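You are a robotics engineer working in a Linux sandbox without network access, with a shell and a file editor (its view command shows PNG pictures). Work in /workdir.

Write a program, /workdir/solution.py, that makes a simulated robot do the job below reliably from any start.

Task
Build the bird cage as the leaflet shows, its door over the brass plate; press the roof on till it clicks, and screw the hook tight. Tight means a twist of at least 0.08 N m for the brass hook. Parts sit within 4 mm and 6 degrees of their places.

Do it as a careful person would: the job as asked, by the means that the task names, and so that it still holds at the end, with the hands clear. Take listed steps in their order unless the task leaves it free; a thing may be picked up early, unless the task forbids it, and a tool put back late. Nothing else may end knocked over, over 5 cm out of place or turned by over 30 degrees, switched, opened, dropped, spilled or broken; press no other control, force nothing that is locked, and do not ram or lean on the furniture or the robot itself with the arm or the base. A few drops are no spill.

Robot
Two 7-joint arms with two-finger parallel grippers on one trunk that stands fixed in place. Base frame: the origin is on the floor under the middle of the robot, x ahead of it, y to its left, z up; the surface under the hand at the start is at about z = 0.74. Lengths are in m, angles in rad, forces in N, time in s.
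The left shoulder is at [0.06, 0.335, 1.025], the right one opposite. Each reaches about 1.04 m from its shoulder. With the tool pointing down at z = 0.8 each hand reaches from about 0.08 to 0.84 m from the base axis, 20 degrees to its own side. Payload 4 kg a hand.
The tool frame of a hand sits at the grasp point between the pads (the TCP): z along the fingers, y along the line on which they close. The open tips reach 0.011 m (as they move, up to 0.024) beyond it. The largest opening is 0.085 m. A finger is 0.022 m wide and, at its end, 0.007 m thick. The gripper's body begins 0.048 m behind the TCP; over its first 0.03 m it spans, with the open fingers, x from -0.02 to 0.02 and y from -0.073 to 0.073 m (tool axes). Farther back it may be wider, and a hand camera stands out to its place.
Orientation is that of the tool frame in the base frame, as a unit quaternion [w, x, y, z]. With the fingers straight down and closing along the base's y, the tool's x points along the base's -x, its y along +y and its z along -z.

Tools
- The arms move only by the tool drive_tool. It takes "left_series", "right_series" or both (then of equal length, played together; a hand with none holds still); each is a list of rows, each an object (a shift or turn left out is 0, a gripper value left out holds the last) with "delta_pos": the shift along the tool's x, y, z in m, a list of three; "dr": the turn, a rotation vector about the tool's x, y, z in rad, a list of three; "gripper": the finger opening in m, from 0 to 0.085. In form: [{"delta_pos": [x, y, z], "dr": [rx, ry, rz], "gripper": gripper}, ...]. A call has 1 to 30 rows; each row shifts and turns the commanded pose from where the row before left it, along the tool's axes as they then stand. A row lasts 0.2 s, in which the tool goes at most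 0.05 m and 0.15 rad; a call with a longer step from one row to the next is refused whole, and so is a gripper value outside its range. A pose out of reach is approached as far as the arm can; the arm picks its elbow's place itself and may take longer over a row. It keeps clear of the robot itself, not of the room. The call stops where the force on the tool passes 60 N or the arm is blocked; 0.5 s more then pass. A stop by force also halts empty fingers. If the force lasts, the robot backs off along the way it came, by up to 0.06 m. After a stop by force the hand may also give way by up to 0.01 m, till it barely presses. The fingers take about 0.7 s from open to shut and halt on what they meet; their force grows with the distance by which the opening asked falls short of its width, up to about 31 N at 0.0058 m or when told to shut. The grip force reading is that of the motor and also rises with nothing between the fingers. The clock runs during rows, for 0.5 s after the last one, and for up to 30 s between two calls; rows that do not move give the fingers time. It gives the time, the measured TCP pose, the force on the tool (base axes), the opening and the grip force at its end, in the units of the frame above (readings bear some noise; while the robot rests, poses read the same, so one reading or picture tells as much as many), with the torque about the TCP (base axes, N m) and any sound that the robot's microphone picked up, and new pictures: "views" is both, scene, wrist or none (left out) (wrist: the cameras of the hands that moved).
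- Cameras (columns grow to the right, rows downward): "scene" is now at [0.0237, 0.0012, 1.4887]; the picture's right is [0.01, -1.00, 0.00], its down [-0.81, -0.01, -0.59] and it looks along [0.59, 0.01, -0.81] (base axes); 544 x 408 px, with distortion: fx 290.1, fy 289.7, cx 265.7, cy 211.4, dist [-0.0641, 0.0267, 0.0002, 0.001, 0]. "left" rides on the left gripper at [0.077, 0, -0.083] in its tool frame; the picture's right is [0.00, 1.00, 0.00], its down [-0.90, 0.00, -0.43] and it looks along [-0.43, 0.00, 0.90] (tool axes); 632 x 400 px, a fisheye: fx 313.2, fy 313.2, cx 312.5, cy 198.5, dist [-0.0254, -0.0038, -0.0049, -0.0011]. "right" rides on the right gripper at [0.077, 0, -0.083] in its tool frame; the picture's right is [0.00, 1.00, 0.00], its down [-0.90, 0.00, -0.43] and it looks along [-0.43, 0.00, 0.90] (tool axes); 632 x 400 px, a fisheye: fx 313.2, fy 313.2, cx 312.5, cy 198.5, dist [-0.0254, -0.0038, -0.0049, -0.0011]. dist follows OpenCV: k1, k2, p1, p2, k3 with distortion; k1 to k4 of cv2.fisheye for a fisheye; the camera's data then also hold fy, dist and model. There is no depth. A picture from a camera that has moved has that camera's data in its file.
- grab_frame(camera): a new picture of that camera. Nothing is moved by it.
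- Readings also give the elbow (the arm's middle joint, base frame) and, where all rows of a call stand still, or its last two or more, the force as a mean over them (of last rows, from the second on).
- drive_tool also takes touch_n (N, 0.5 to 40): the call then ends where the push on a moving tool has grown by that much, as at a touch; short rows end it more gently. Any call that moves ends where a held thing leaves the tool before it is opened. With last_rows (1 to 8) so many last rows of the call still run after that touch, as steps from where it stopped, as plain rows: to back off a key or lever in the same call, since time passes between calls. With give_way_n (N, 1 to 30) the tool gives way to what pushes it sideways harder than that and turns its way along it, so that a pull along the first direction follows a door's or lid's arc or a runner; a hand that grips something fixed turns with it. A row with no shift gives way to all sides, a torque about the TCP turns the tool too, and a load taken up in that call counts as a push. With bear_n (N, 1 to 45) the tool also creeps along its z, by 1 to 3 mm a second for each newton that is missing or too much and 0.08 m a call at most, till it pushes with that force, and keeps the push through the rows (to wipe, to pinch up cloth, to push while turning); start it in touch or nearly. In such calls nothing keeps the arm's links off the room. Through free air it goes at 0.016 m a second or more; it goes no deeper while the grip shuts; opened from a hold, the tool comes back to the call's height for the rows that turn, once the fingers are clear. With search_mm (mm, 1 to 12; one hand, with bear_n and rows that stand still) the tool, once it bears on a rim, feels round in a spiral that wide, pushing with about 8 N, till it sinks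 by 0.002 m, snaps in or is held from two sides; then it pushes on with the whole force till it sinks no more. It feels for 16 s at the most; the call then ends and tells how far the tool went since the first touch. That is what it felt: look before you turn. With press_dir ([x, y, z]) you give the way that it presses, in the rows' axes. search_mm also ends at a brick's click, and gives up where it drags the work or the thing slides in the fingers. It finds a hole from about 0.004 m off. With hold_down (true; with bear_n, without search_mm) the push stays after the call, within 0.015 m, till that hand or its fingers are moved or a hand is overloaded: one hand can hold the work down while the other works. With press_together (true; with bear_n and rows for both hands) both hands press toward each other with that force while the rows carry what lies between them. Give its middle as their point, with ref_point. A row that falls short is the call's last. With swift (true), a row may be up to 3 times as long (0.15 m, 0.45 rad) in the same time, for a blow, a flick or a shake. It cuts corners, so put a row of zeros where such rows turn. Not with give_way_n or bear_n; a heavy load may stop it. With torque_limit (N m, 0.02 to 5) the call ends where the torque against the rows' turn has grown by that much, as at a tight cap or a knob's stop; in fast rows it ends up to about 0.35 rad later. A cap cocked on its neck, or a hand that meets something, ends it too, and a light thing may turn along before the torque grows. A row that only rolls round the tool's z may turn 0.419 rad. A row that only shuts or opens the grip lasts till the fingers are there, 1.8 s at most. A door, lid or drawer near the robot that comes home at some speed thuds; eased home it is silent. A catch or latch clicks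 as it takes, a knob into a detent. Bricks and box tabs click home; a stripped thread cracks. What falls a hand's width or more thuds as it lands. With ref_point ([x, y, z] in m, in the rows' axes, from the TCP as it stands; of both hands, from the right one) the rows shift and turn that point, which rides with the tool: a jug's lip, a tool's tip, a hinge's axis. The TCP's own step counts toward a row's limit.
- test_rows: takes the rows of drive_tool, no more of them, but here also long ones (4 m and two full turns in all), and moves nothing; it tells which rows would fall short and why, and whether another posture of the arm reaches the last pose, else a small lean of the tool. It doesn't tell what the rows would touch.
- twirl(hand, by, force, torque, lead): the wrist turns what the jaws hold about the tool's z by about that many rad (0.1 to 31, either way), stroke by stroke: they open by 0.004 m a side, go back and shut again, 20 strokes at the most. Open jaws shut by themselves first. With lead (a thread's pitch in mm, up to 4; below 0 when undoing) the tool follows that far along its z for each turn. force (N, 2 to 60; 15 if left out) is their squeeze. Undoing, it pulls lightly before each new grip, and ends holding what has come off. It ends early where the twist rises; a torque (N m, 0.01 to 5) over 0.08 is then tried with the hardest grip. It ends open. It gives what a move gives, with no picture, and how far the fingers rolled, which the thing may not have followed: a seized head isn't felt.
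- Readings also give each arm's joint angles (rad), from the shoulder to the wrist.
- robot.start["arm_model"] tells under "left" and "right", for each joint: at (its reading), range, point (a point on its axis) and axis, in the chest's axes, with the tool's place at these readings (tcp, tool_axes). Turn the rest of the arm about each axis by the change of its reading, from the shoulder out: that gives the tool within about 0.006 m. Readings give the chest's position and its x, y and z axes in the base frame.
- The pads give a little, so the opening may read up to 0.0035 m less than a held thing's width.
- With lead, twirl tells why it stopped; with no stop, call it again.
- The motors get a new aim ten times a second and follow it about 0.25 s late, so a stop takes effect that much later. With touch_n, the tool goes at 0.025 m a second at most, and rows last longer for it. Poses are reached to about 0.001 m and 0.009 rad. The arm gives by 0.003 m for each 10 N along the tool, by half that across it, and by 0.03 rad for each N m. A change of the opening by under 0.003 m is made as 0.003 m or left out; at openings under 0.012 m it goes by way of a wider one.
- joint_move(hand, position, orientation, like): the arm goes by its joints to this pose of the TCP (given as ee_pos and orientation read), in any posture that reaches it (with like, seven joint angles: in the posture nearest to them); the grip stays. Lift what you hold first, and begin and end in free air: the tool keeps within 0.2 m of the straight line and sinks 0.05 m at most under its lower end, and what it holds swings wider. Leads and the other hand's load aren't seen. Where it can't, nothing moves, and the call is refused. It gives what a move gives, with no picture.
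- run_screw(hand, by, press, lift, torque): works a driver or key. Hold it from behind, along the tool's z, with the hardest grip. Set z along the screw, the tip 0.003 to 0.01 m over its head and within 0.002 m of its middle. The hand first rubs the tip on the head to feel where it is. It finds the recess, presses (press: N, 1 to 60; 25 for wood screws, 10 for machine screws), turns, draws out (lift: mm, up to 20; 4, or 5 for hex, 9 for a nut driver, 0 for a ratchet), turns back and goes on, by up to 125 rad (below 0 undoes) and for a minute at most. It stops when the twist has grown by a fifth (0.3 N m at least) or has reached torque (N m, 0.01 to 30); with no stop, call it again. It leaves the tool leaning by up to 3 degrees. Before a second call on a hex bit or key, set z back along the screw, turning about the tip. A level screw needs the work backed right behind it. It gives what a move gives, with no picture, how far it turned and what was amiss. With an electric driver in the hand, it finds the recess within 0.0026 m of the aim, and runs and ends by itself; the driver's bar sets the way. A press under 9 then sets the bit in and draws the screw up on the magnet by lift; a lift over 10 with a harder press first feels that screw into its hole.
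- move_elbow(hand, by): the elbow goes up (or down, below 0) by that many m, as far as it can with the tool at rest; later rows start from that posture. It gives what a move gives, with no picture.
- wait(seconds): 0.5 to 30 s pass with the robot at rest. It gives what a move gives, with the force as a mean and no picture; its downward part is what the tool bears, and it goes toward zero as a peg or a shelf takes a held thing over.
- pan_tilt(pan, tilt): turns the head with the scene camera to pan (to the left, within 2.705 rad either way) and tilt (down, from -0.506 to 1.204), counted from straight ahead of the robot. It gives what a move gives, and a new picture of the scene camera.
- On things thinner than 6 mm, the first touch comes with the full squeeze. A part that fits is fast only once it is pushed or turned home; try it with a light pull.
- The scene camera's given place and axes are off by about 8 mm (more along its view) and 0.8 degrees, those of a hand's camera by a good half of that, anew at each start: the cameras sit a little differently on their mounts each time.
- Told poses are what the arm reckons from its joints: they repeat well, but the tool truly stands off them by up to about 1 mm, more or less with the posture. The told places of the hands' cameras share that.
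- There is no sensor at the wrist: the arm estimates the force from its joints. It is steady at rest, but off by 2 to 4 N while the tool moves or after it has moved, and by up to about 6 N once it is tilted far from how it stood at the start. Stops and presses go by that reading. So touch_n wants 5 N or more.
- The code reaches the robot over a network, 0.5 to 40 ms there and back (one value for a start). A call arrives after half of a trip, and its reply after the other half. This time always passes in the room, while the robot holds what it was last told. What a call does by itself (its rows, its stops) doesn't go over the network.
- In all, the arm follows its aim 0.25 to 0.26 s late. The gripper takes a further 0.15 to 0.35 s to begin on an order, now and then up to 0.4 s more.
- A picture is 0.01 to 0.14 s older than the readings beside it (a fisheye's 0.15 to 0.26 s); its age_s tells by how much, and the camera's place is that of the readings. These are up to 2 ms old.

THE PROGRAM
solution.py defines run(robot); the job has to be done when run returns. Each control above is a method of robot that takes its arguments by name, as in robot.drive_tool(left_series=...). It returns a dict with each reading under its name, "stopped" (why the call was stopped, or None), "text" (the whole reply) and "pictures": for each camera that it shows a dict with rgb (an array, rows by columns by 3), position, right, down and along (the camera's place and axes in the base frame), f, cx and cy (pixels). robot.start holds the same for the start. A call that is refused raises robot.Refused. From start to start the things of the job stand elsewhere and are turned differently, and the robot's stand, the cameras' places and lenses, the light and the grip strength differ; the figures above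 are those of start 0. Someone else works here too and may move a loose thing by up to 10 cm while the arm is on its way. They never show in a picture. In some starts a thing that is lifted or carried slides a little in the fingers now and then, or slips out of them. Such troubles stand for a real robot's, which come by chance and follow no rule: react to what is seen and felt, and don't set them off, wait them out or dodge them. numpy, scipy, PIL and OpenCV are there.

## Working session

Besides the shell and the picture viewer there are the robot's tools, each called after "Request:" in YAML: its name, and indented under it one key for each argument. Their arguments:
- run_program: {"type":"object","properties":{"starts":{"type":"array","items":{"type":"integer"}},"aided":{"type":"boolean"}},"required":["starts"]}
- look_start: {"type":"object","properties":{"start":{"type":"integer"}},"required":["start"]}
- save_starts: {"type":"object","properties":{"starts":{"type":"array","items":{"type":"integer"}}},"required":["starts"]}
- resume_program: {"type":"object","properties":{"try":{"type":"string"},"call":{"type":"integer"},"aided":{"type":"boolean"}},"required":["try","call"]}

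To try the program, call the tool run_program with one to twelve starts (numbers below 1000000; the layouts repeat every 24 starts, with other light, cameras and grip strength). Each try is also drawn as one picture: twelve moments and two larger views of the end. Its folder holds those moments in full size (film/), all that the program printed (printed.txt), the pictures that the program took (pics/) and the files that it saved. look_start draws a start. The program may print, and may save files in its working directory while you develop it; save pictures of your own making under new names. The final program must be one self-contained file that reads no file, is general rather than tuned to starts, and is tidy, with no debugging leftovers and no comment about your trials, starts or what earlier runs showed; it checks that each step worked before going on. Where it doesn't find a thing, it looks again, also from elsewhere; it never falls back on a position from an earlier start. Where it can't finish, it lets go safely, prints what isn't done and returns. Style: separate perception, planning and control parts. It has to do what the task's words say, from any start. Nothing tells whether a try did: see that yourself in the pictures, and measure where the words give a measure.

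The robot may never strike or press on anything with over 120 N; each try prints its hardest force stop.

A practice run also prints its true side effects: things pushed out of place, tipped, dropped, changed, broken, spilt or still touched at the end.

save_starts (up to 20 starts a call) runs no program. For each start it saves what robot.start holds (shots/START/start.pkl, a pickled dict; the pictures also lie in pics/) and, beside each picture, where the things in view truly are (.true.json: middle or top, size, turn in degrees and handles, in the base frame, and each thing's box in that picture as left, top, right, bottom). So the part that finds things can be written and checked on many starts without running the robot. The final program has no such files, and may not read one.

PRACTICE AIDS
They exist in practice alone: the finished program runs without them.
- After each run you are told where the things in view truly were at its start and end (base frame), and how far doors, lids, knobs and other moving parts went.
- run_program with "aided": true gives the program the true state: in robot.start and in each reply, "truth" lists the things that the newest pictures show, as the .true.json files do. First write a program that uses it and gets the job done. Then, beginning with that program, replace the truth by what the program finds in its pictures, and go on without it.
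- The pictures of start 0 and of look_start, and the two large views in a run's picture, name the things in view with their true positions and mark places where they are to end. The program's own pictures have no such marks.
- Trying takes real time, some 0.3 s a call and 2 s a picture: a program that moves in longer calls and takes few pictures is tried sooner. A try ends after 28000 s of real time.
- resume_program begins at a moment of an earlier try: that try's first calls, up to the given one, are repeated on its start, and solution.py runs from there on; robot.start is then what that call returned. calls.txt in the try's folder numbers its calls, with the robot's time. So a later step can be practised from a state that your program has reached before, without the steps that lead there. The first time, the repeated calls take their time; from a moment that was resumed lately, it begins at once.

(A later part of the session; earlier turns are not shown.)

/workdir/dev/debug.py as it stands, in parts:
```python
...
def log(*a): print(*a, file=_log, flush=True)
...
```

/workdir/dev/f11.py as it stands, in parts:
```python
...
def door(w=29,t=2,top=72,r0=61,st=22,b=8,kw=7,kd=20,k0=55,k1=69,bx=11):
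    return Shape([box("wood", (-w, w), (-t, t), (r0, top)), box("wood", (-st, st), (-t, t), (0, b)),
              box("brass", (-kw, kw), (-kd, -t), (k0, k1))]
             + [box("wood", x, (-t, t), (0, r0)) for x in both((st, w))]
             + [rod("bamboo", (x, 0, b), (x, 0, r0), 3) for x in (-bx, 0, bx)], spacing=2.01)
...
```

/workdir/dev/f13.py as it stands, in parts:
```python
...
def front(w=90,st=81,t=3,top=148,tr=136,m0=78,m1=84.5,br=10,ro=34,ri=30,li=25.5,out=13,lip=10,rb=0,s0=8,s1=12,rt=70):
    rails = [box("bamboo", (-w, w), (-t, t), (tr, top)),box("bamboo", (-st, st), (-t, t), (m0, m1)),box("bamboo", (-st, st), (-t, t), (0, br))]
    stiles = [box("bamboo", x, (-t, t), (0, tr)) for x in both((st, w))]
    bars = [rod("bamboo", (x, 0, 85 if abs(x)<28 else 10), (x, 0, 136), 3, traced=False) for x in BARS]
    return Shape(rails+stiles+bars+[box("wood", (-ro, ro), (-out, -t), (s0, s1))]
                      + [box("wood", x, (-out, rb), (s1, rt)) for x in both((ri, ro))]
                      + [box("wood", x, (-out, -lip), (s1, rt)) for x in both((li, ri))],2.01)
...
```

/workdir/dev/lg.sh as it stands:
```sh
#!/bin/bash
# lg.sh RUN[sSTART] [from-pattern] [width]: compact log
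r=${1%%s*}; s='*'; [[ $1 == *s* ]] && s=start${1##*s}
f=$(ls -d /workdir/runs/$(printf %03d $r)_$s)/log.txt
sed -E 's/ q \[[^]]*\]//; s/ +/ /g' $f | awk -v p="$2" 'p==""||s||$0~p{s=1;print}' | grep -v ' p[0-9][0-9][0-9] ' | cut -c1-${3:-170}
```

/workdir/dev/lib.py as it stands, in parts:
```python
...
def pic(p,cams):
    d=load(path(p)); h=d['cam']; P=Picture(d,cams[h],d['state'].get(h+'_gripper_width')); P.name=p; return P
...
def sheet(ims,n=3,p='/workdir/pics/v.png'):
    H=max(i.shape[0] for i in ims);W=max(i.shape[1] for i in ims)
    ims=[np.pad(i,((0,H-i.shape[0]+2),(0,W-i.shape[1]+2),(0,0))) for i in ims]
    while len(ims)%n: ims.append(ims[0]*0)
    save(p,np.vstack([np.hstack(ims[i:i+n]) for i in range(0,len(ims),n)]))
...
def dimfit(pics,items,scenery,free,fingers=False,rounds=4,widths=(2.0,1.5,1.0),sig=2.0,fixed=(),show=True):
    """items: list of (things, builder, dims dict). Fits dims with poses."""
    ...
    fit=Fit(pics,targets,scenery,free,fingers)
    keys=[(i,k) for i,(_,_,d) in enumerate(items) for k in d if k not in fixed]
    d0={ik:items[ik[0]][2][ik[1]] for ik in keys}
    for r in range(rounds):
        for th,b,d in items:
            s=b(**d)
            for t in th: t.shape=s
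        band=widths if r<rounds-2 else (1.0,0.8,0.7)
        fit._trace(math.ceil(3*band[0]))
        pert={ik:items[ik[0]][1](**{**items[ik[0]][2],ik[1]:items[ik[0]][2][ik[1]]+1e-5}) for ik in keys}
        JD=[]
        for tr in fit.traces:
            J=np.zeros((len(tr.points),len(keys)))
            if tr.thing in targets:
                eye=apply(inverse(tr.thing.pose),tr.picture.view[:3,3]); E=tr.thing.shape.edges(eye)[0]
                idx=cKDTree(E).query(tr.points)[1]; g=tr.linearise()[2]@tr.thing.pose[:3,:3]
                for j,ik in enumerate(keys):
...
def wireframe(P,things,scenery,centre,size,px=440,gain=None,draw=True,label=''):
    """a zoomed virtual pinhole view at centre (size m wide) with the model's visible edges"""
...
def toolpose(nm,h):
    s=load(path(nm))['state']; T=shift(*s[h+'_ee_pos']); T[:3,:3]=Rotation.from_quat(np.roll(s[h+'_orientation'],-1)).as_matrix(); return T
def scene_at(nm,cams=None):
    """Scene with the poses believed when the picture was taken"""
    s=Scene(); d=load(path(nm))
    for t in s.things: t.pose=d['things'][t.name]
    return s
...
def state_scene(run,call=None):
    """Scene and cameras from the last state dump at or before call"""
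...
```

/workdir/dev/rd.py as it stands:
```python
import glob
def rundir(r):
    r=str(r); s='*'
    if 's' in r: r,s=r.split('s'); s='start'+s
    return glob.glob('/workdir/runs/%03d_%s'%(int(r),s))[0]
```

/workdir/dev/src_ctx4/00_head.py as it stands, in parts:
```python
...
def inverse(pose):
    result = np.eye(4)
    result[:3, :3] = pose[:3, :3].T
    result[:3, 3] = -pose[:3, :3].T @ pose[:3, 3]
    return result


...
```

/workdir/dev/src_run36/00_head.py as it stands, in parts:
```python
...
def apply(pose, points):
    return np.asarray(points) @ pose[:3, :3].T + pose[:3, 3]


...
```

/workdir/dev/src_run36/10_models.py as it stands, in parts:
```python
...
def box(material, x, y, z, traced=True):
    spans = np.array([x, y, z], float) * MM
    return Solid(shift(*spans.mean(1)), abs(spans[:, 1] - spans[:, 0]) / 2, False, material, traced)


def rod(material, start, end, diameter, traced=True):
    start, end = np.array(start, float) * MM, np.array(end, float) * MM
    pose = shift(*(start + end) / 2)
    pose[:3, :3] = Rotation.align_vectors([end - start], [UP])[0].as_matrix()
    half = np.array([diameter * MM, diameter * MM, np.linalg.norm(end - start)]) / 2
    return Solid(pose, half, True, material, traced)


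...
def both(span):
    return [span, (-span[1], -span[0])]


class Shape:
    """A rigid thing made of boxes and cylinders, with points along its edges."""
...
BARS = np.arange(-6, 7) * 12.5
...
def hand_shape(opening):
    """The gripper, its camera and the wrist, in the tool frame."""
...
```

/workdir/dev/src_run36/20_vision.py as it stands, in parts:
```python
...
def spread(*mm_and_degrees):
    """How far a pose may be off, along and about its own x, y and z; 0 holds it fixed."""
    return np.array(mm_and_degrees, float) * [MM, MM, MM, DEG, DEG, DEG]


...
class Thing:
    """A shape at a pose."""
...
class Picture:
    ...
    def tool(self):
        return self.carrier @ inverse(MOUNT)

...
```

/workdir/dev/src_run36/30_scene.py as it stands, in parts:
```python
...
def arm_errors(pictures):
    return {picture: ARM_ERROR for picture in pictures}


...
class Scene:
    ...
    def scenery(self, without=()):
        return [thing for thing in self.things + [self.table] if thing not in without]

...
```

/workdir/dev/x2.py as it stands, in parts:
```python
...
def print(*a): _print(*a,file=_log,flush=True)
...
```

View /workdir/pics/v.png

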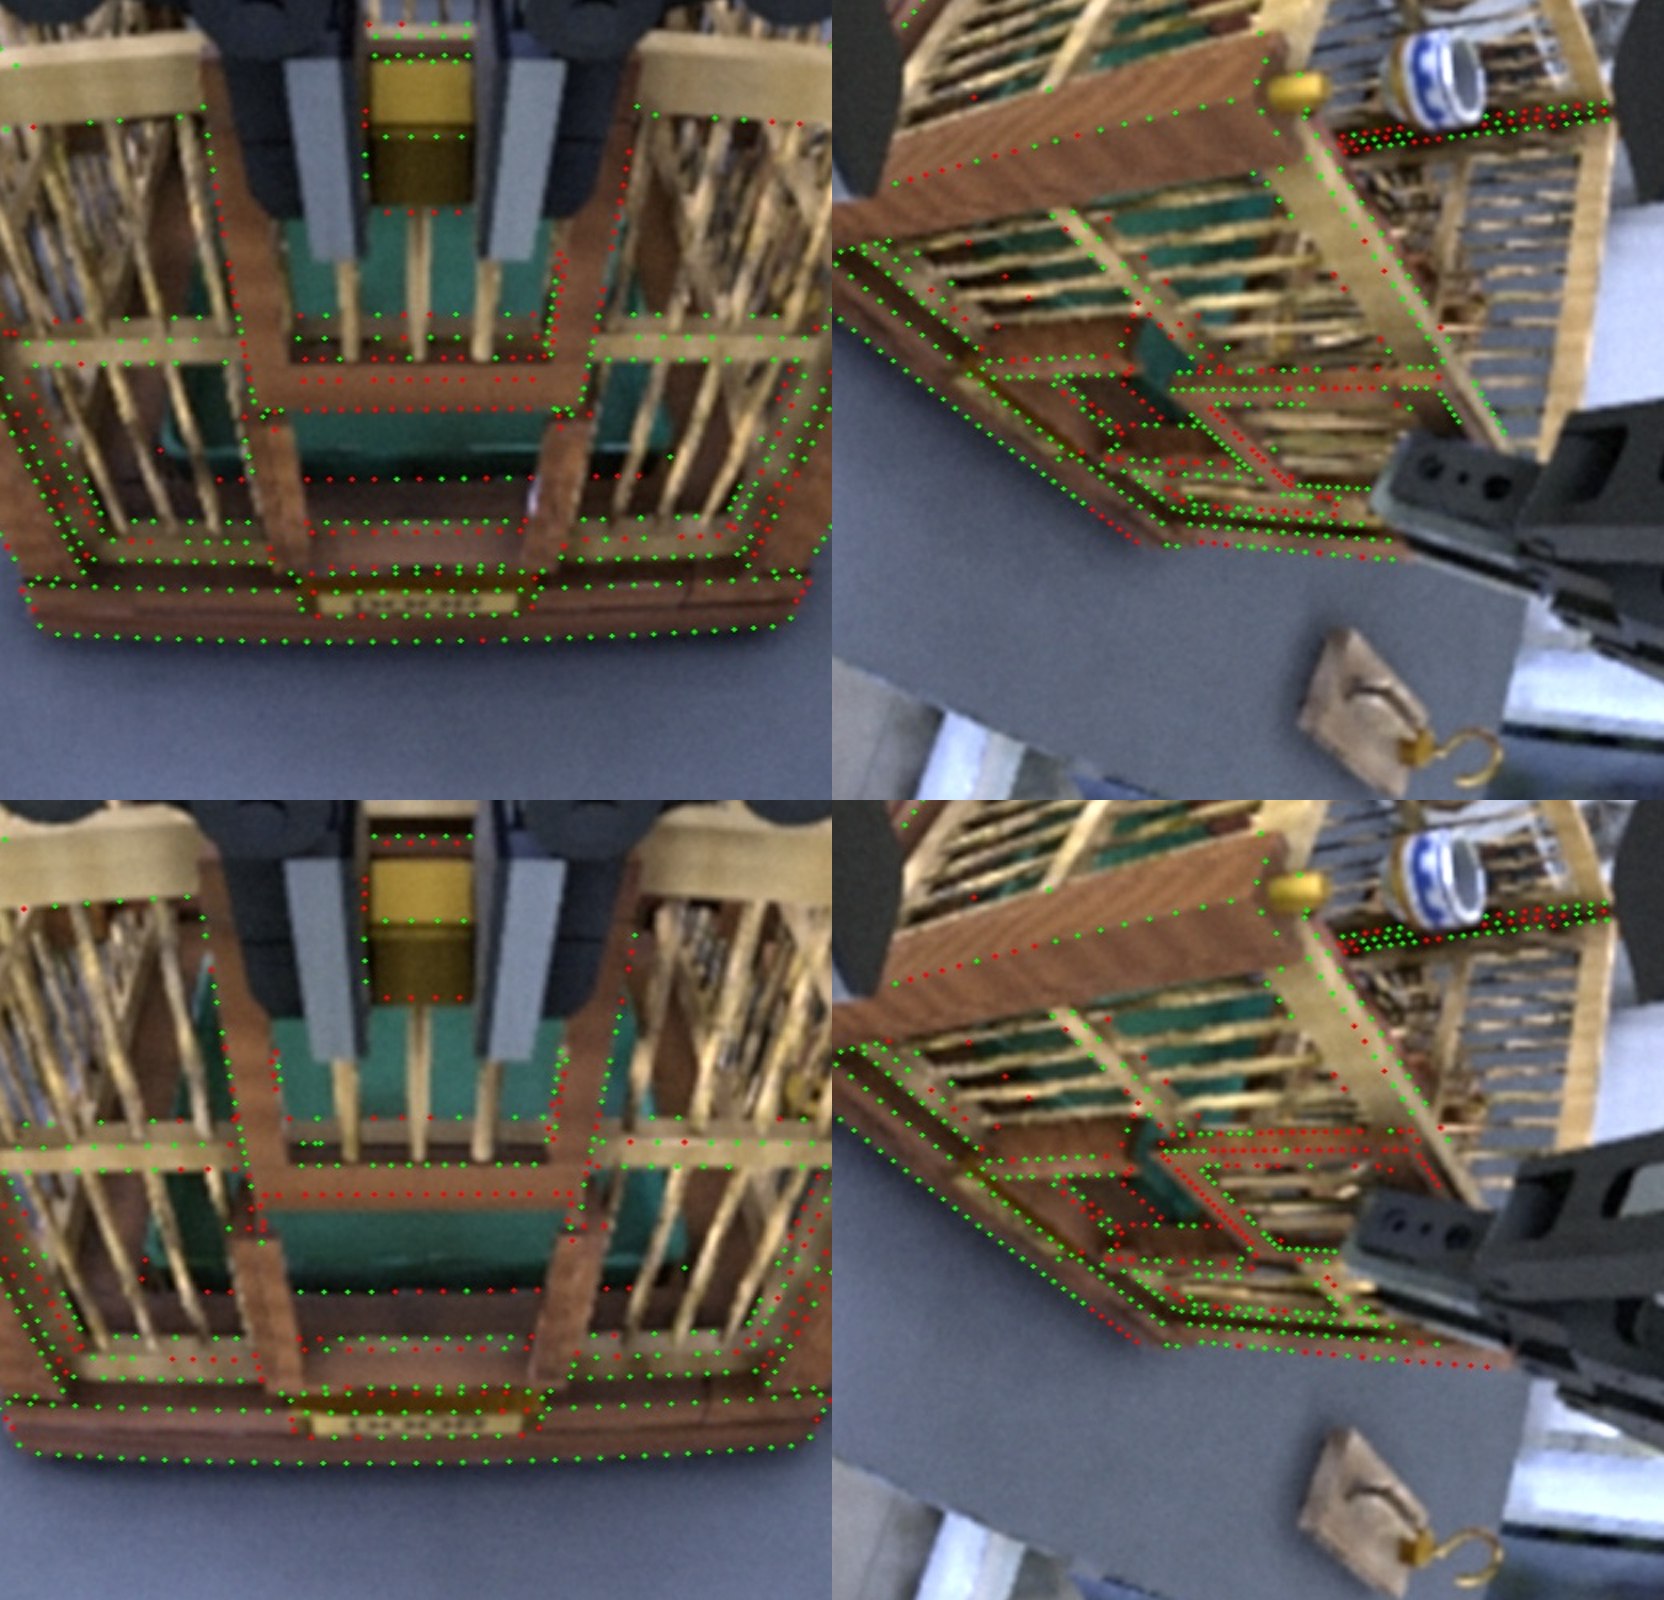

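```bash
cd /workdir; for s in 24 25 26 28 29 30 31 32 33 34 35; do echo "--- $s"; dev/lg.sh 36s$s '== carry_over sliding' 400 | awk '/== run roof/{exit}{print}' | grep -E "HOLD|LOWERED|CHECK|TROUBLE|FIT sliding" | sed -E 's/ cage frame.*//; s/FIT sliding door://' | tr '\n' ' ' | sed -E 's/ [0-9.]+s /\n/g; s/  +/ /g' | head -24; echo; done | cut -c1-220
```

```text
--- 24
 0.55 | sliding door [-0.8 -0.2 0.8 0.2 1.4 0. ] n 117 0.46 | sliding door [ 0. -0.1 1.5 0.3 -1.9 0.5] n 117 0.52 | sliding door [-4.6 -0.1 -5. -0. 3.5 0.7] n 109 0.35 | sliding door [-0.1 -0.1 -3.4 -0.1 -2.5 0.2] n 125 
 0.65/0.92 HOLD [ 1.8 -0.6 1.1 -0.1 -0.6 -0.4]
 0.59/0.39 0.61/0.37 0.49/0.43 0.47/0.60 HOLD [ 3.2 0.2 0.5 0.5 -2.6 0.4]
 0.61/0.48 0.61/0.50 0.62/0.51 0.39/0.38 HOLD [ 3.2 0.1 0.3 0.5 -2.7 0.1]
 LOWERED False [-0.32 -0.79 56.35 0.26 0.01 0.15] 0.63/0.55 0.63/0.42 0.56/0.31 0.64/0.57 HOLD [ 3.9 0.3 -0. 0.7 -3.1 0.4]
 LOWERED False [ 0.03 -1.47 56.33 0.08 0.02 0.01] 0.60/0.42 0.62/0.47 0.62/0.43 0.35/0.36 HOLD [ 3.7 0.1 0.4 0.8 -3.5 0.8]
 LOWERED False [-0.35 -0.59 55.98 0.19 -0.1 -0.35] 0.68/0.36 0.65/0.41 0.67/0.37 0.39/0.33 HOLD [ 3.7 0.3 0.4 0.9 -3.4 0.7]
 LOWERED False [-0.13 -1.26 56.01 -0.08 0.15 -0.11] 0.62/0.43 0.64/0.47 0.58/0.41 0.42/0.26 HOLD [ 3.8 0.2 0. 0.5 -3.2 0.8]
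 LOWERED False [ 0.38 -1.19 55.95 -0.02 0.15 -0.1 ] 0.70/0.32 0.54/0.36 0.68/0.29 0.45/0.28 HOLD [ 3.5 0.2 0.1 0.5 -3.2 0.7]
 LOWERED False [-1.48 -1.99 56.3 -0.03 0.12 0.08] 0.68/0.44 0.65/0.38 0.64/0.41 0.46/0.33 HOLD [ 4. 0.1 0.2 0.7 -3.8 0.7]
 0.62/0.45 0.62/0.47 0.68/0.58 0.62/0.65 HOLD [ 4.1 0. 0.3 0.6 -3.8 0.9]
 0.55/0.54 0.56/0.53 0.59/0.45 0.36/0.46 HOLD [ 3.4 -0.1 0.4 1.2 -3.6 0.3]
 LOWERED False [-0.57 0.71 55.14 0.1 -0.04 0.1 ] 0.61/0.66 0.53/0.58 0.47/0.55 0.36/0.55 HOLD [ 2.7 0.1 -1.8 0.7 -2.3 0.5]
 0.67/0.53 0.64/0.57 0.66/0.58 0.57/0.67 HOLD [ 2.5 0.2 -1.8 0.6 -2.3 0.5]
 LOWERED True [-0.23 0.03 3.65 0.25 0.02 0.07] 0.11/0.26 0.11/0.31 0.25/0.53 0.31/0.30 TROUBLE the sliding door is 8 mm and 6 degrees off its place #610 0.53 | sliding door [-0.1 2.3 0. 0. 0. -0.5] n 43 0.51 | sliding do
 0.38/0.68 0.53/0.80 HOLD [ 4.3 -0.4 14.1 0.4 -1.9 -1. ]
 0.77/0.84 HOLD [ 4.3 -0.5 14.4 0.4 -1.5 -1.1]
 0.61/0.67 0.54/0.65 0.54/0.69 0.42/0.44 HOLD [ 4.2 -0.6 14.4 0.1 -1.6 -0.9]
 0.66/0.73 HOLD [ 4.7 -0.7 14.6 0.2 -1.9 -0.9]
 LOWERED True [-0.35 0.47 0.35 0.04 0.07 0.14] 0.52/0.52 0.48/0.40 0.47/0.56 0.29/0.20 CHECK sliding door [ 0.09 -2.83 -0.61 -1.14 -0.07 0.33] (0.5180 -0.0300 0.7836 y-87.22 t1.24) 
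--- 25
 0.74 | sliding door [-0.4 0.4 0.2 0.2 0.4 -0. ] n 111 HOLD [-0.7 0.4 0.1 0.1 0.3 -0. ]
 0.73/0.87 HOLD [ 0.6 -0.2 0.4 0.2 -0.2 -0.3]
 0.58/0.82 0.34/0.67 0.59/0.73 0.25/0.41 HOLD [ 1.2 -0.3 0.7 -0.3 -0.2 -0.1]
 0.79/0.58 HOLD [ 0.4 0. 1. 0. 0.4 -0.4]
 LOWERED True [-0.22 -0.28 0.1 -0.12 -0.11 -0.17] 0.56/0.55 0.59/0.61 0.38/0.53 0.43/0.21 CHECK sliding door [-0.21 -2.92 -0.71 -1.13 -0.04 -1.15] (0.5145 -0.0207 0.7836 y-91.03 t1.21) 
--- 26
 0.76 | sliding door [-1. -0.1 0.3 -0.4 0.2 -0.7] n 104 HOLD [-1.5 -0.3 0.2 -0.3 0.3 -0.7]
 0.91/0.72 HOLD [ 0.2 -0.6 0.4 -0.3 -0.1 -0.6]
 0.70/0.69 HOLD [ 0. -1. 1.5 -0.3 0.5 -0.1]
 0.76/0.81 HOLD [ 0.1 -0.8 1.3 -0.5 0.5 -0.1]
 LOWERED True [-0.18 -0.28 0.65 -0.1 -0.14 0.18] 0.51/0.48 0.62/0.42 0.43/0.53 0.35/0.22 CHECK sliding door [ 0.33 -0.54 -0.11 0.19 0.06 -0.42] (0.5140 -0.0216 0.7840 y-90.33 t0.20) 
--- 28
 0.71 | sliding door [ 0.1 0.5 0.8 0.1 -2.8 0.1] n 91 HOLD [-0.4 0.2 0.4 0.1 -2.9 0.1]
 0.67/0.80 HOLD [-0.4 -0. 0.7 -0.5 -0.3 -0.3]
 0.71/0.88 HOLD [ 0.4 0.4 0.5 -0.1 -0.7 -0.5]
 0.63/0.62 0.59/0.61 0.54/0.59 0.31/0.42 HOLD [ 0.7 0.1 1. -0.4 -0.5 -0.3]
 0.76/0.64 HOLD [ 0.9 0.4 0.8 -0.2 -0.4 -0.1]
 LOWERED True [ 0.2 -0.06 0.07 0.16 -0.11 -0.13] 0.59/0.34 0.62/0.35 0.31/0.17 0.27/0.13 CHECK sliding door [ 0.35 -3.35 -1.04 -2.23 0.29 -0.53] (0.5116 -0.0215 0.7834 y-90.66 t2.41) 
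--- 29
 0.70 | sliding door [-0.3 -0.3 0.4 -0.2 -0.5 -0.1] n 90 HOLD [-0.4 -0.5 0.4 -0. -0.5 -0.3]
 0.63/0.87 HOLD [ 1.3 -0.4 1.1 -0.1 -1.1 -0.4]
 0.28/0.58 0.35/0.62 0.34/0.59 0.11/0.38 HOLD [ 1.3 -0.4 1.5 -0.1 -1.1 -0.2]
 0.60/0.67 0.55/0.67 0.45/0.43 0.36/0.38 HOLD [ 1.8 -0.4 1.4 -0.1 -1.3 0. ]
 LOWERED True [-0.39 -0.71 0.48 -0.13 0.18 -0.04] 0.45/0.49 0.49/0.48 0.39/0.47 0.03/0.38 CHECK sliding door [ 0.12 -0.12 0.07 0.95 -0.28 -0.66] (0.5142 -0.0203 0.7842 y-90.89 t0.98) 
--- 30
 0.82 | sliding door [ 0.1 -0.5 -0.8 -0.5 0.3 -0.5] n 128 HOLD [-0.1 -0.7 -0.2 -0.7 0.4 -0.3]
 0.69/0.85 HOLD [ 0.9 -1.2 1.3 -0.4 0.1 -0.2]
 0.56/0.63 0.62/0.63 0.47/0.55 0.43/0.39 HOLD [ 0.9 -1.2 2. -0.3 0.3 -0.3]
 0.69/0.74 HOLD [ 1.4 -0.8 1.9 -0.2 0.1 0.1]
 LOWERED True [-0.57 0.13 -0.2 0.28 0.17 -0.18] 0.70/0.41 0.70/0.24 0.55/0.38 0.14/0.22 CHECK sliding door [ 0.1 -0.08 -0.25 1.15 -0.05 -0.28] (0.5148 -0.0211 0.7840 y-90.29 t1.12) 
--- 31
 0.57 | sliding door [-0.4 -0.5 0.7 -0.3 1.6 0.1] n 97 0.59 | sliding door [-0.4 -0.3 0.7 -0.4 1.6 0.1] n 98 0.56 | sliding door [-2.2 -0.2 -6. -0.5 1.6 0.1] n 99 0.58 | sliding door [ -4.2 -0.1 -13.5 -0.5 1.6 0.1] n 99 
 0.86/0.87 HOLD [ 1.5 -0.9 0.3 -0.1 -0.9 -0. ]
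 0.71/0.79 HOLD [ 1.1 -1.1 0.2 -0.1 -0.8 -0.1]
 0.72/0.74 HOLD [ 0.6 -1. 0.9 -0.4 -0.5 -0.3]
 0.68/0.67 HOLD [ 0.7 -1.1 0.8 -0.4 -0.5 -0.4]
 LOWERED True [ 0.54 0.72 -0.03 0.05 -0.21 -0.09] 0.48/0.48 0.26/0.40 0.43/0.52 0.26/0.19 CHECK sliding door [ 0.5 0.04 -0.74 0.66 0.06 -0.08] (0.5144 -0.0205 0.7839 y-89.86 t0.74) 
--- 32
 0.84 | sliding door [-1.8 -0.1 1.6 -0. 1.4 -0.4] n 96 HOLD [-1.9 -0.4 1.1 -0. 1.4 -0.7]
 0.70/0.88 HOLD [-0.2 -0.4 0.5 -0.3 0.4 -0.3]
 0.64/0.62 0.68/0.74 HOLD [-1.4 -0.9 1.1 -0.3 1.2 -0.5]
 0.88/0.67 HOLD [-1.2 -0.7 1. -0.3 1.4 -0.7]
 LOWERED True [-0.21 0.42 0.12 0.28 -0.04 -0.1 ] 0.61/0.57 0.67/0.53 0.51/0.51 0.18/0.26 CHECK sliding door [-0.36 -2.83 -0.41 -1.5 0.1 -0.91] (0.5120 -0.0199 0.7838 y-90.97 t1.52) 
--- 33
 0.66 | sliding door [-1.1 0. 0.2 0.6 0.7 0. ] n 90 0.66 | sliding door [-1.3 0. 0.4 0.6 0.7 0.1] n 91 0.50 | sliding door [-2.8 0. -5.6 1. -1.6 0.4] n 93 0.60 | sliding door [ 0.1 -0.1 0.7 0.6 -0.3 0. ] n 74 HOLD [-1.3 
 0.68/0.90 HOLD [ 0.1 0. 1.1 0.4 0.1 -0.2]
 0.50/0.61 0.51/0.59 0.53/0.66 0.27/0.58 HOLD [ 0.3 -0.2 1.3 0.2 0.1 -0. ]
 0.74/0.78 HOLD [-0.1 -0.9 1.6 -0. 0.6 -0.3]
 LOWERED True [-0.1 0.47 0.21 -0.05 -0.1 0.06] 0.42/0.61 0.51/0.58 0.51/0.53 0.28/0.33 CHECK sliding door [-0.06 -3.45 -0.51 -1.98 -0.07 -0.48] (0.5115 -0.0203 0.7836 y-90.52 t1.97) 
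--- 34
 0.63 | sliding door [ 2.5 -0.4 -0.2 -0.2 -2.8 0.2] n 124 0.70 | sliding door [ 2.6 -0.1 -0.3 -0.1 -2.8 0.6] n 138 0.66 | sliding door [ 0.7 -0.2 -6.9 -0.3 -2.8 0. ] n 123 0.65 | sliding door [ -1.5 0. -14.3 -0.1 -2.8 0.
 0.68/0.86 HOLD [ 1.6 -0.5 0.5 0. -1. -0.5]
 0.59/0.74 0.63/0.75 0.61/0.73 0.32/0.57 HOLD [ 2. -0.7 0.9 -0.1 -0.7 -0.2]
 0.72/0.76 HOLD [ 1.2 -0.7 1.2 -0.1 -0.4 -0.5]
 LOWERED True [-0.67 0.28 0.25 0.21 0.06 0.32] 0.41/0.57 0.39/0.55 0.41/0.55 0.23/0.32 CHECK sliding door [-0.72 -0.41 -0.13 0.85 0.41 -0.39] (0.5144 -0.0205 0.7842 y-90.64 t0.81) 
--- 35
 0.61 | sliding door [-1.3 -0. 1.8 0.5 -1.4 -0.1] n 93 0.64 | sliding door [-0.8 -0. 1.4 0.4 -1.6 -0.3] n 97 0.66 | sliding door [-2.8 -0. -5.1 0.4 -1.5 -0.4] n 97 0.56 | sliding door [ 0.9 0. 3.3 0.4 -2.9 -0.2] n 94 HOL
 0.56/0.81 HOLD [ 0.9 -1. 0.4 -0.2 0.3 -0.5]
 0.56/0.75 0.59/0.75 0.60/0.75 0.41/0.39 HOLD [ 0.7 -1.3 0.7 -0.4 0.4 -0.7]
 0.71/0.68 HOLD [ 0.5 -1.5 1.1 -0.3 0.3 -0.8]
 0.67/0.48 0.67/0.53 0.69/0.58 0.36/0.50 HOLD [ 0.6 -1.4 1.1 -0.3 0.6 -0.7]
 LOWERED True [-0.08 0.25 0.53 0.13 0.02 0.02] 0.33/0.37 0.30/0.28 0.44/0.23 0.05/0.24 CHECK sliding door [ 0.18 -2.7 -0.45 -0.84 -0.14 -0.14] (0.5127 -0.0215 0.7839 y-89.88 t0.97) 
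```

```bash
cd /workdir/dev; cat > d3.py <<'E'
from lib import *
import re
def door_pics(run):
    out=[]
    for l in open(rundir(run)+'/log.txt'):
        m=re.match(r'\s+#(\d+) (p\d+) (\w+) (\w+) sliding door',l)
        if m: out.append((int(m[1]),m[2],m[3],m[4]))
    return out
if __name__=='__main__':
    ims=[]
    for st in (26,31,32,35):
        run=f'36s{st}'; L=door_pics(run); s,cams=state_scene(run,L[0][0])
        co=[x for x in L if x[3]=='carry_over']; ins=[x for x in L if x[3]=='insert']; ch=[x for x in L if x[3]=='check']
        for x,c,size in ((L[1],None,0.11),(co[2],None,0.11),(co[2],'r',0.09),(co[1],'r',0.09),(ch[1],'r',0.11)):
            P=pic(f'{run}/{x[1]}',cams); sc=scene_at(P.name)
            ctr=apply(sc.door.pose,(0,0,0.036)) if c is None else apply(sc.front.pose,(0,-0.006,0.05))
            ims.append(wireframe(P,[],[],ctr,size,px=380))
    sheet(ims,5)
E
OMP_NUM_THREADS=1 python3 d3.py
```

```text
(no output)
```

View /workdir/pics/v.png

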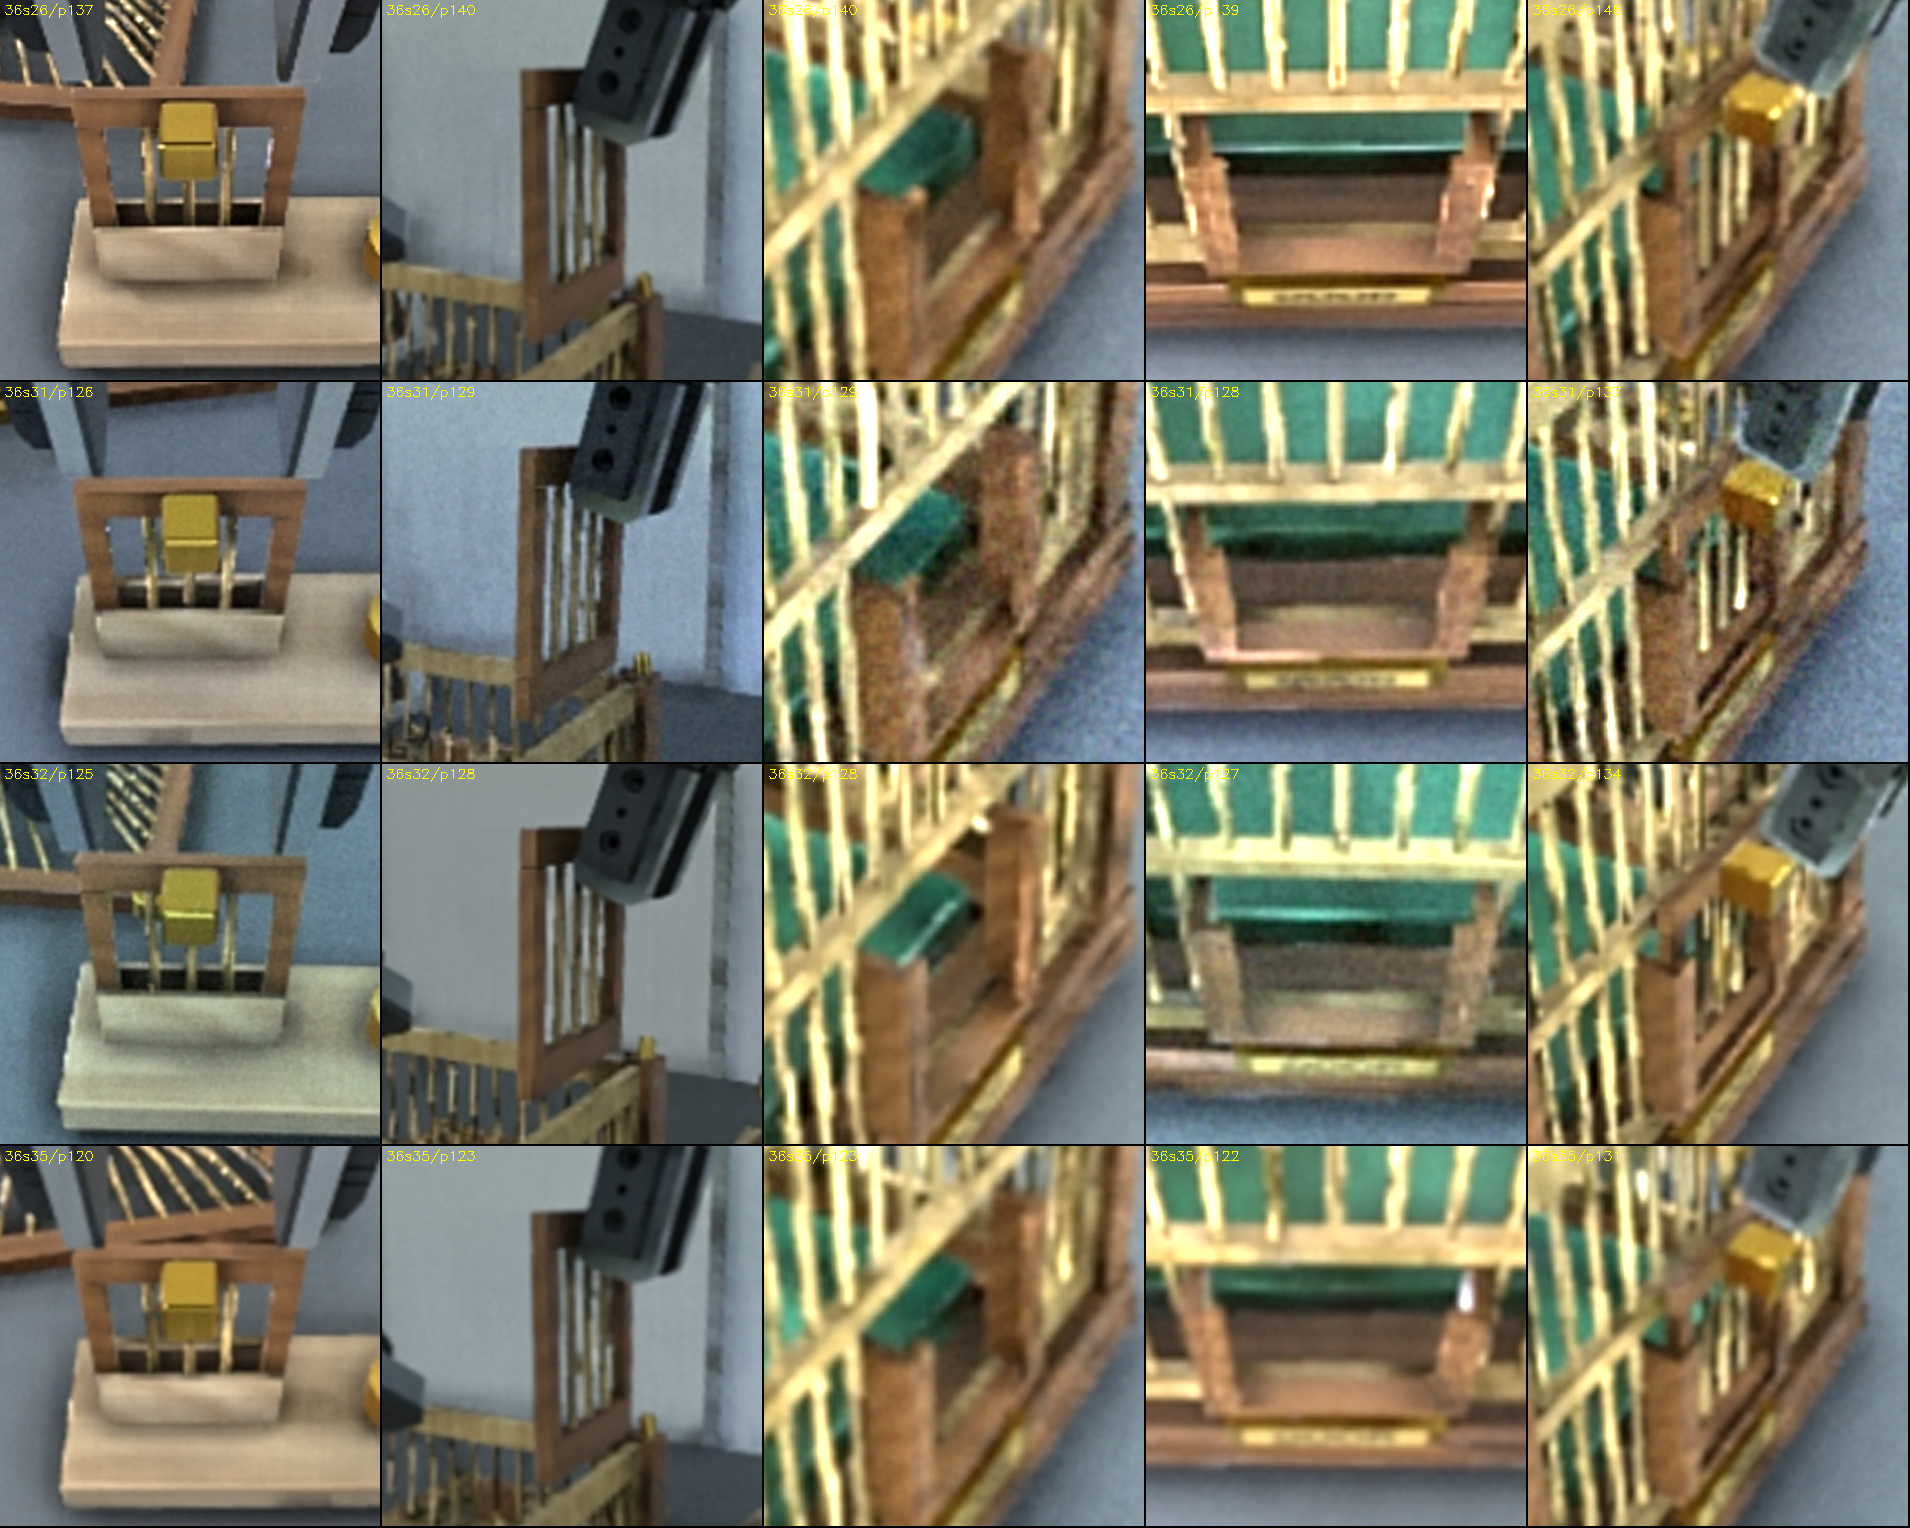

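```bash
cd /workdir/dev; grep -n "def dimfit" -A3 lib.py | head; sed -i 's/fit._trace(math.ceil(3\*band\[0\]))/fit._trace(fit.targets,math.ceil(3*band[0]))/' lib.py; cat > d4.py <<'E'
from d3 import *
def door(w=29,t=2.5,h=72,tr=62.5,br=8,si=22.2,kw=6.8,kn=19.2,k0=59.5,k1=71):
    return Shape([box("wood", (-w, w), (-t, t), (tr, h)), box("wood", (-si, si), (-t, t), (0, br)),
              box("brass", (-kw, kw), (-kn, -t), (k0, k1))]
             + [box("wood", x, (-t, t), (0, tr)) for x in both((si, w))]
             + [rod("bamboo", (x, 0, br), (x, 0, tr), 3, traced=False) for x in (-11, 0, 11)], spacing=3)
def front(sw=34,lo=12.8,li=9.8,s0=12,s1=15,ri=30.5,ro=34.2,rb=2.8,rt=69,lx=25.3,m0=78,m1=84.5,t0=136,t1=148):
    rails = [box("bamboo", (-90, 90), (-3, 3), (t0, t1)), box("bamboo", (-81, 81), (-3, 3), (m0, m1)), box("bamboo", (-81, 81), (-3, 3), (0, 10))]
    stiles = [box("bamboo", x, (-3, 3), (0, t0)) for x in both((81, 90))]
    bars = [rod("bamboo", (x, 0, 85 if abs(x) < 28 else 10), (x, 0, 136), 3, traced=False) for x in BARS]
    return Shape(rails+stiles+bars+[box("wood", (-sw, sw), (-lo, -3), (s0, s1))]
                      + [box("wood", x, (-lo, rb), (s1, rt)) for x in both((ri, ro))]
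                      + [box("wood", x, (-lo, -li), (s1, rt)) for x in both((lx, ri))],spacing=2.5)
import inspect
def defaults(f): return {k:float(v.default) for k,v in inspect.signature(f).parameters.items()}
if __name__=='__main__':
  R=[];Q=[]
  for st in range(24,36):
    run=f'36s{st}'; L=door_pics(run); s,cams=state_scene(run,L[0][0])
    co=[x for x in L if x[3]=='carry_over']
    Ps=[pic(f'{run}/{x[1]}',cams) for x in co[1:3]]
    sc=scene_at(f'{run}/{co[3][1] if len(co)>3 else [x for x in L if x[3]=="insert"][0][1]}'); sc0=scene_at(Ps[0].name)
    h=Ps[0].camera.name; tool=toolpose(Ps[0].name,h)
    nxt=f'{run}/{co[3][1] if len(co)>3 else [x for x in L if x[3]=="insert"][0][1]}'
    sc.door.pose=tool@inverse(toolpose(nxt,h))@sc.door.pose
    hand=Thing('hand',hand_shape(0.014),tool)
    d=defaults(door); f=defaults(front)
    dimfit(Ps,[([sc.door],door,d)],sc.scenery()+[hand],{sc.door:spread(2,2,2,2,2,2)},sig=1.5,fixed=('h',))
    R.append(list(d.values()))
    # runners: all pictures with the door high
    Ps=[pic(f'{run}/{x[1]}',cams) for x in co[1:]]
    try: dimfit(Ps,[([sc.front],front,f)],sc.scenery()+[hand],{sc.front:spread(1,1,1,.3,.3,.3),**arm_errors(Ps)},sig=1.5,fixed=('t1',))
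    except Exception as e: print(e)
    Q.append(list(f.values()))
  print(dict(zip(d,np.median(R,0).round(1)))); print(dict(zip(f,np.median(Q,0).round(1))))
E
OMP_NUM_THREADS=1 python3 d4.py 2>&1 | sed 's/np.float64//g'
```

```text
45:def dimfit(pics,items,scenery,free,fingers=False,rounds=4,widths=(2.0,1.5,1.0),sig=2.0,fixed=(),show=True):
46-    """items: list of (things, builder, dims dict). Fits dims with poses."""
47-    targets=[t for th,_,_ in items for t in th]
48-    fit=Fit(pics,targets,scenery,free,fingers)
w=29.6(0.3) t=1.3(0.2) tr=62.5(1.5) br=7.8(0.7) si=23.5(0.6) kw=7.1(0.6) kn=19.9(0.7) k0=60.3(0.5) k1=71.9(0.3)  rms 0.51
sw=34.0(1.5) lo=13.7(0.3) li=10.8(0.6) s0=12.0(1.5) s1=13.6(0.5) ri=30.1(0.5) ro=34.0(0.2) rb=1.9(0.4) rt=70.8(0.5) lx=25.0(0.3) m0=77.5(0.2) m1=84.4(0.1) t0=136.5(0.2)  rms 0.38
w=28.6(0.3) t=2.4(0.1) tr=62.2(0.5) br=10.2(0.4) si=22.1(0.4) kw=6.3(0.2) kn=19.6(0.6) k0=59.5(1.3) k1=72.6(0.3)  rms 0.31
sw=33.9(1.1) lo=12.8(0.3) li=10.1(0.9) s0=11.9(0.9) s1=14.2(0.7) ri=30.1(0.8) ro=33.8(0.2) rb=2.6(0.6) rt=70.6(0.6) lx=24.9(0.5) m0=78.0(0.3) m1=84.8(0.2) t0=136.6(0.2)  rms 0.32
w=28.8(0.1) t=2.3(0.1) tr=61.4(0.5) br=10.6(0.5) si=22.2(0.4) kw=5.9(0.2) kn=18.7(1.2) k0=60.2(0.8) k1=71.0(0.7)  rms 0.25
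sw=34.1(1.3) lo=12.9(0.3) li=10.1(0.8) s0=12.0(1.0) s1=14.2(0.6) ri=30.2(0.5) ro=34.0(0.3) rb=2.5(0.6) rt=70.7(0.7) lx=25.3(0.6) m0=78.1(0.3) m1=84.8(0.2) t0=136.6(0.2)  rms 0.3
w=28.9(0.2) t=2.2(0.1) tr=62.5(1.5) br=11.5(0.3) si=22.3(0.3) kw=6.2(0.5) kn=19.2(0.5) k0=60.5(0.6) k1=70.9(0.3)  rms 0.29
sw=34.0(0.6) lo=12.8(0.2) li=10.3(0.6) s0=11.8(0.8) s1=14.8(0.7) ri=30.4(0.9) ro=34.4(0.2) rb=2.1(0.6) rt=70.3(0.6) lx=24.8(0.4) m0=77.7(0.2) m1=84.9(0.2) t0=136.4(0.1)  rms 0.34
w=28.8(0.2) t=2.1(0.1) tr=62.1(1.3) br=7.3(0.6) si=22.1(0.2) kw=5.9(0.2) kn=19.4(0.7) k0=60.5(0.6) k1=71.2(0.4)  rms 0.29
sw=34.0(0.5) lo=13.1(0.3) li=9.8(0.5) s0=12.3(0.8) s1=14.9(0.5) ri=30.1(0.4) ro=34.0(0.2) rb=2.2(0.5) rt=70.4(0.5) lx=24.9(0.3) m0=77.6(0.2) m1=84.9(0.1) t0=136.4(0.1)  rms 0.35
w=29.3(0.2) t=2.2(0.1) tr=62.0(0.5) br=10.9(0.4) si=22.8(0.4) kw=6.7(0.5) kn=18.8(1.2) k0=60.4(0.8) k1=70.7(0.7)  rms 0.24
sw=34.2(0.6) lo=12.6(0.3) li=9.8(0.8) s0=11.3(0.9) s1=14.8(0.7) ri=30.2(0.6) ro=33.7(0.2) rb=3.3(0.6) rt=69.3(0.6) lx=25.2(0.4) m0=77.7(0.3) m1=84.8(0.2) t0=136.4(0.2)  rms 0.33
w=28.9(0.1) t=2.1(0.1) tr=62.3(0.6) br=10.6(0.5) si=21.9(0.2) kw=6.0(0.4) kn=19.9(0.7) k0=59.5(1.2) k1=72.8(0.3)  rms 0.28
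sw=34.4(0.6) lo=12.5(0.3) li=9.6(0.7) s0=11.3(0.9) s1=14.8(0.5) ri=30.1(0.6) ro=34.1(0.3) rb=3.2(0.6) rt=69.4(0.6) lx=25.4(0.4) m0=78.0(0.2) m1=84.9(0.2) t0=136.6(0.2)  rms 0.33
w=29.2(0.2) t=2.3(0.1) tr=62.2(0.6) br=11.0(0.4) si=22.4(0.4) kw=6.4(0.5) kn=19.3(0.5) k0=60.4(0.6) k1=71.0(0.3)  rms 0.25
sw=34.1(0.5) lo=12.8(0.2) li=9.8(0.5) s0=12.0(0.7) s1=14.4(0.5) ri=30.7(0.5) ro=34.2(0.2) rb=2.8(0.4) rt=70.3(0.5) lx=25.3(0.4) m0=77.9(0.2) m1=85.1(0.1) t0=136.5(0.1)  rms 0.32
w=28.8(0.2) t=2.3(0.1) tr=62.0(0.5) br=10.9(0.4) si=22.4(0.4) kw=6.2(0.3) kn=18.7(1.2) k0=60.5(0.9) k1=70.8(0.7)  rms 0.27
sw=34.0(0.7) lo=12.9(0.3) li=9.8(0.9) s0=11.8(0.9) s1=14.5(0.6) ri=30.2(0.6) ro=34.2(0.3) rb=2.4(0.6) rt=69.8(0.6) lx=25.9(0.5) m0=77.8(0.2) m1=84.5(0.2) t0=136.5(0.2)  rms 0.34
w=28.7(0.2) t=2.2(0.1) tr=60.8(0.6) br=9.5(0.4) si=22.1(0.4) kw=6.2(0.2) kn=19.0(1.1) k0=60.2(0.9) k1=70.5(0.8)  rms 0.26
sw=34.1(0.9) lo=13.2(0.3) li=9.9(0.8) s0=12.1(0.9) s1=14.0(0.6) ri=29.9(0.5) ro=34.0(0.3) rb=2.6(0.5) rt=70.1(0.6) lx=25.1(0.4) m0=77.7(0.2) m1=84.6(0.2) t0=136.4(0.2)  rms 0.34
w=29.1(0.1) t=2.3(0.1) tr=62.2(0.6) br=11.3(0.3) si=22.3(0.2) kw=6.6(0.2) kn=18.7(0.6) k0=60.1(0.6) k1=70.4(0.3)  rms 0.28
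sw=34.1(0.6) lo=12.7(0.3) li=10.0(0.8) s0=11.8(0.9) s1=14.6(0.7) ri=30.6(0.5) ro=34.0(0.3) rb=3.4(0.5) rt=69.6(0.6) lx=25.1(0.4) m0=78.2(0.3) m1=84.6(0.2) t0=136.5(0.2)  rms 0.3
w=28.5(0.2) t=2.3(0.1) tr=61.0(0.8) br=9.6(0.6) si=22.3(0.4) kw=5.6(0.2) kn=18.3(1.0) k0=60.5(0.9) k1=70.8(0.9)  rms 0.31
sw=33.9(0.5) lo=13.0(0.2) li=10.3(0.7) s0=12.2(0.8) s1=15.0(0.6) ri=30.5(0.5) ro=34.2(0.2) rb=2.7(0.5) rt=70.4(0.5) lx=24.4(0.4) m0=77.7(0.2) m1=84.9(0.2) t0=136.4(0.2)  rms 0.33
{'w': (28.8), 't': (2.2), 'h': (72.0), 'tr': (62.1), 'br': (10.6), 'si': (22.3), 'kw': (6.2), 'kn': (19.1), 'k0': (60.3), 'k1': (70.9)}
{'sw': (34.1), 'lo': (12.9), 'li': (10.0), 's0': (11.9), 's1': (14.5), 'ri': (30.2), 'ro': (34.0), 'rb': (2.6), 'rt': (70.3), 'lx': (25.1), 'm0': (77.8), 'm1': (84.8), 't0': (136.5), 't1': (148.0)}
```

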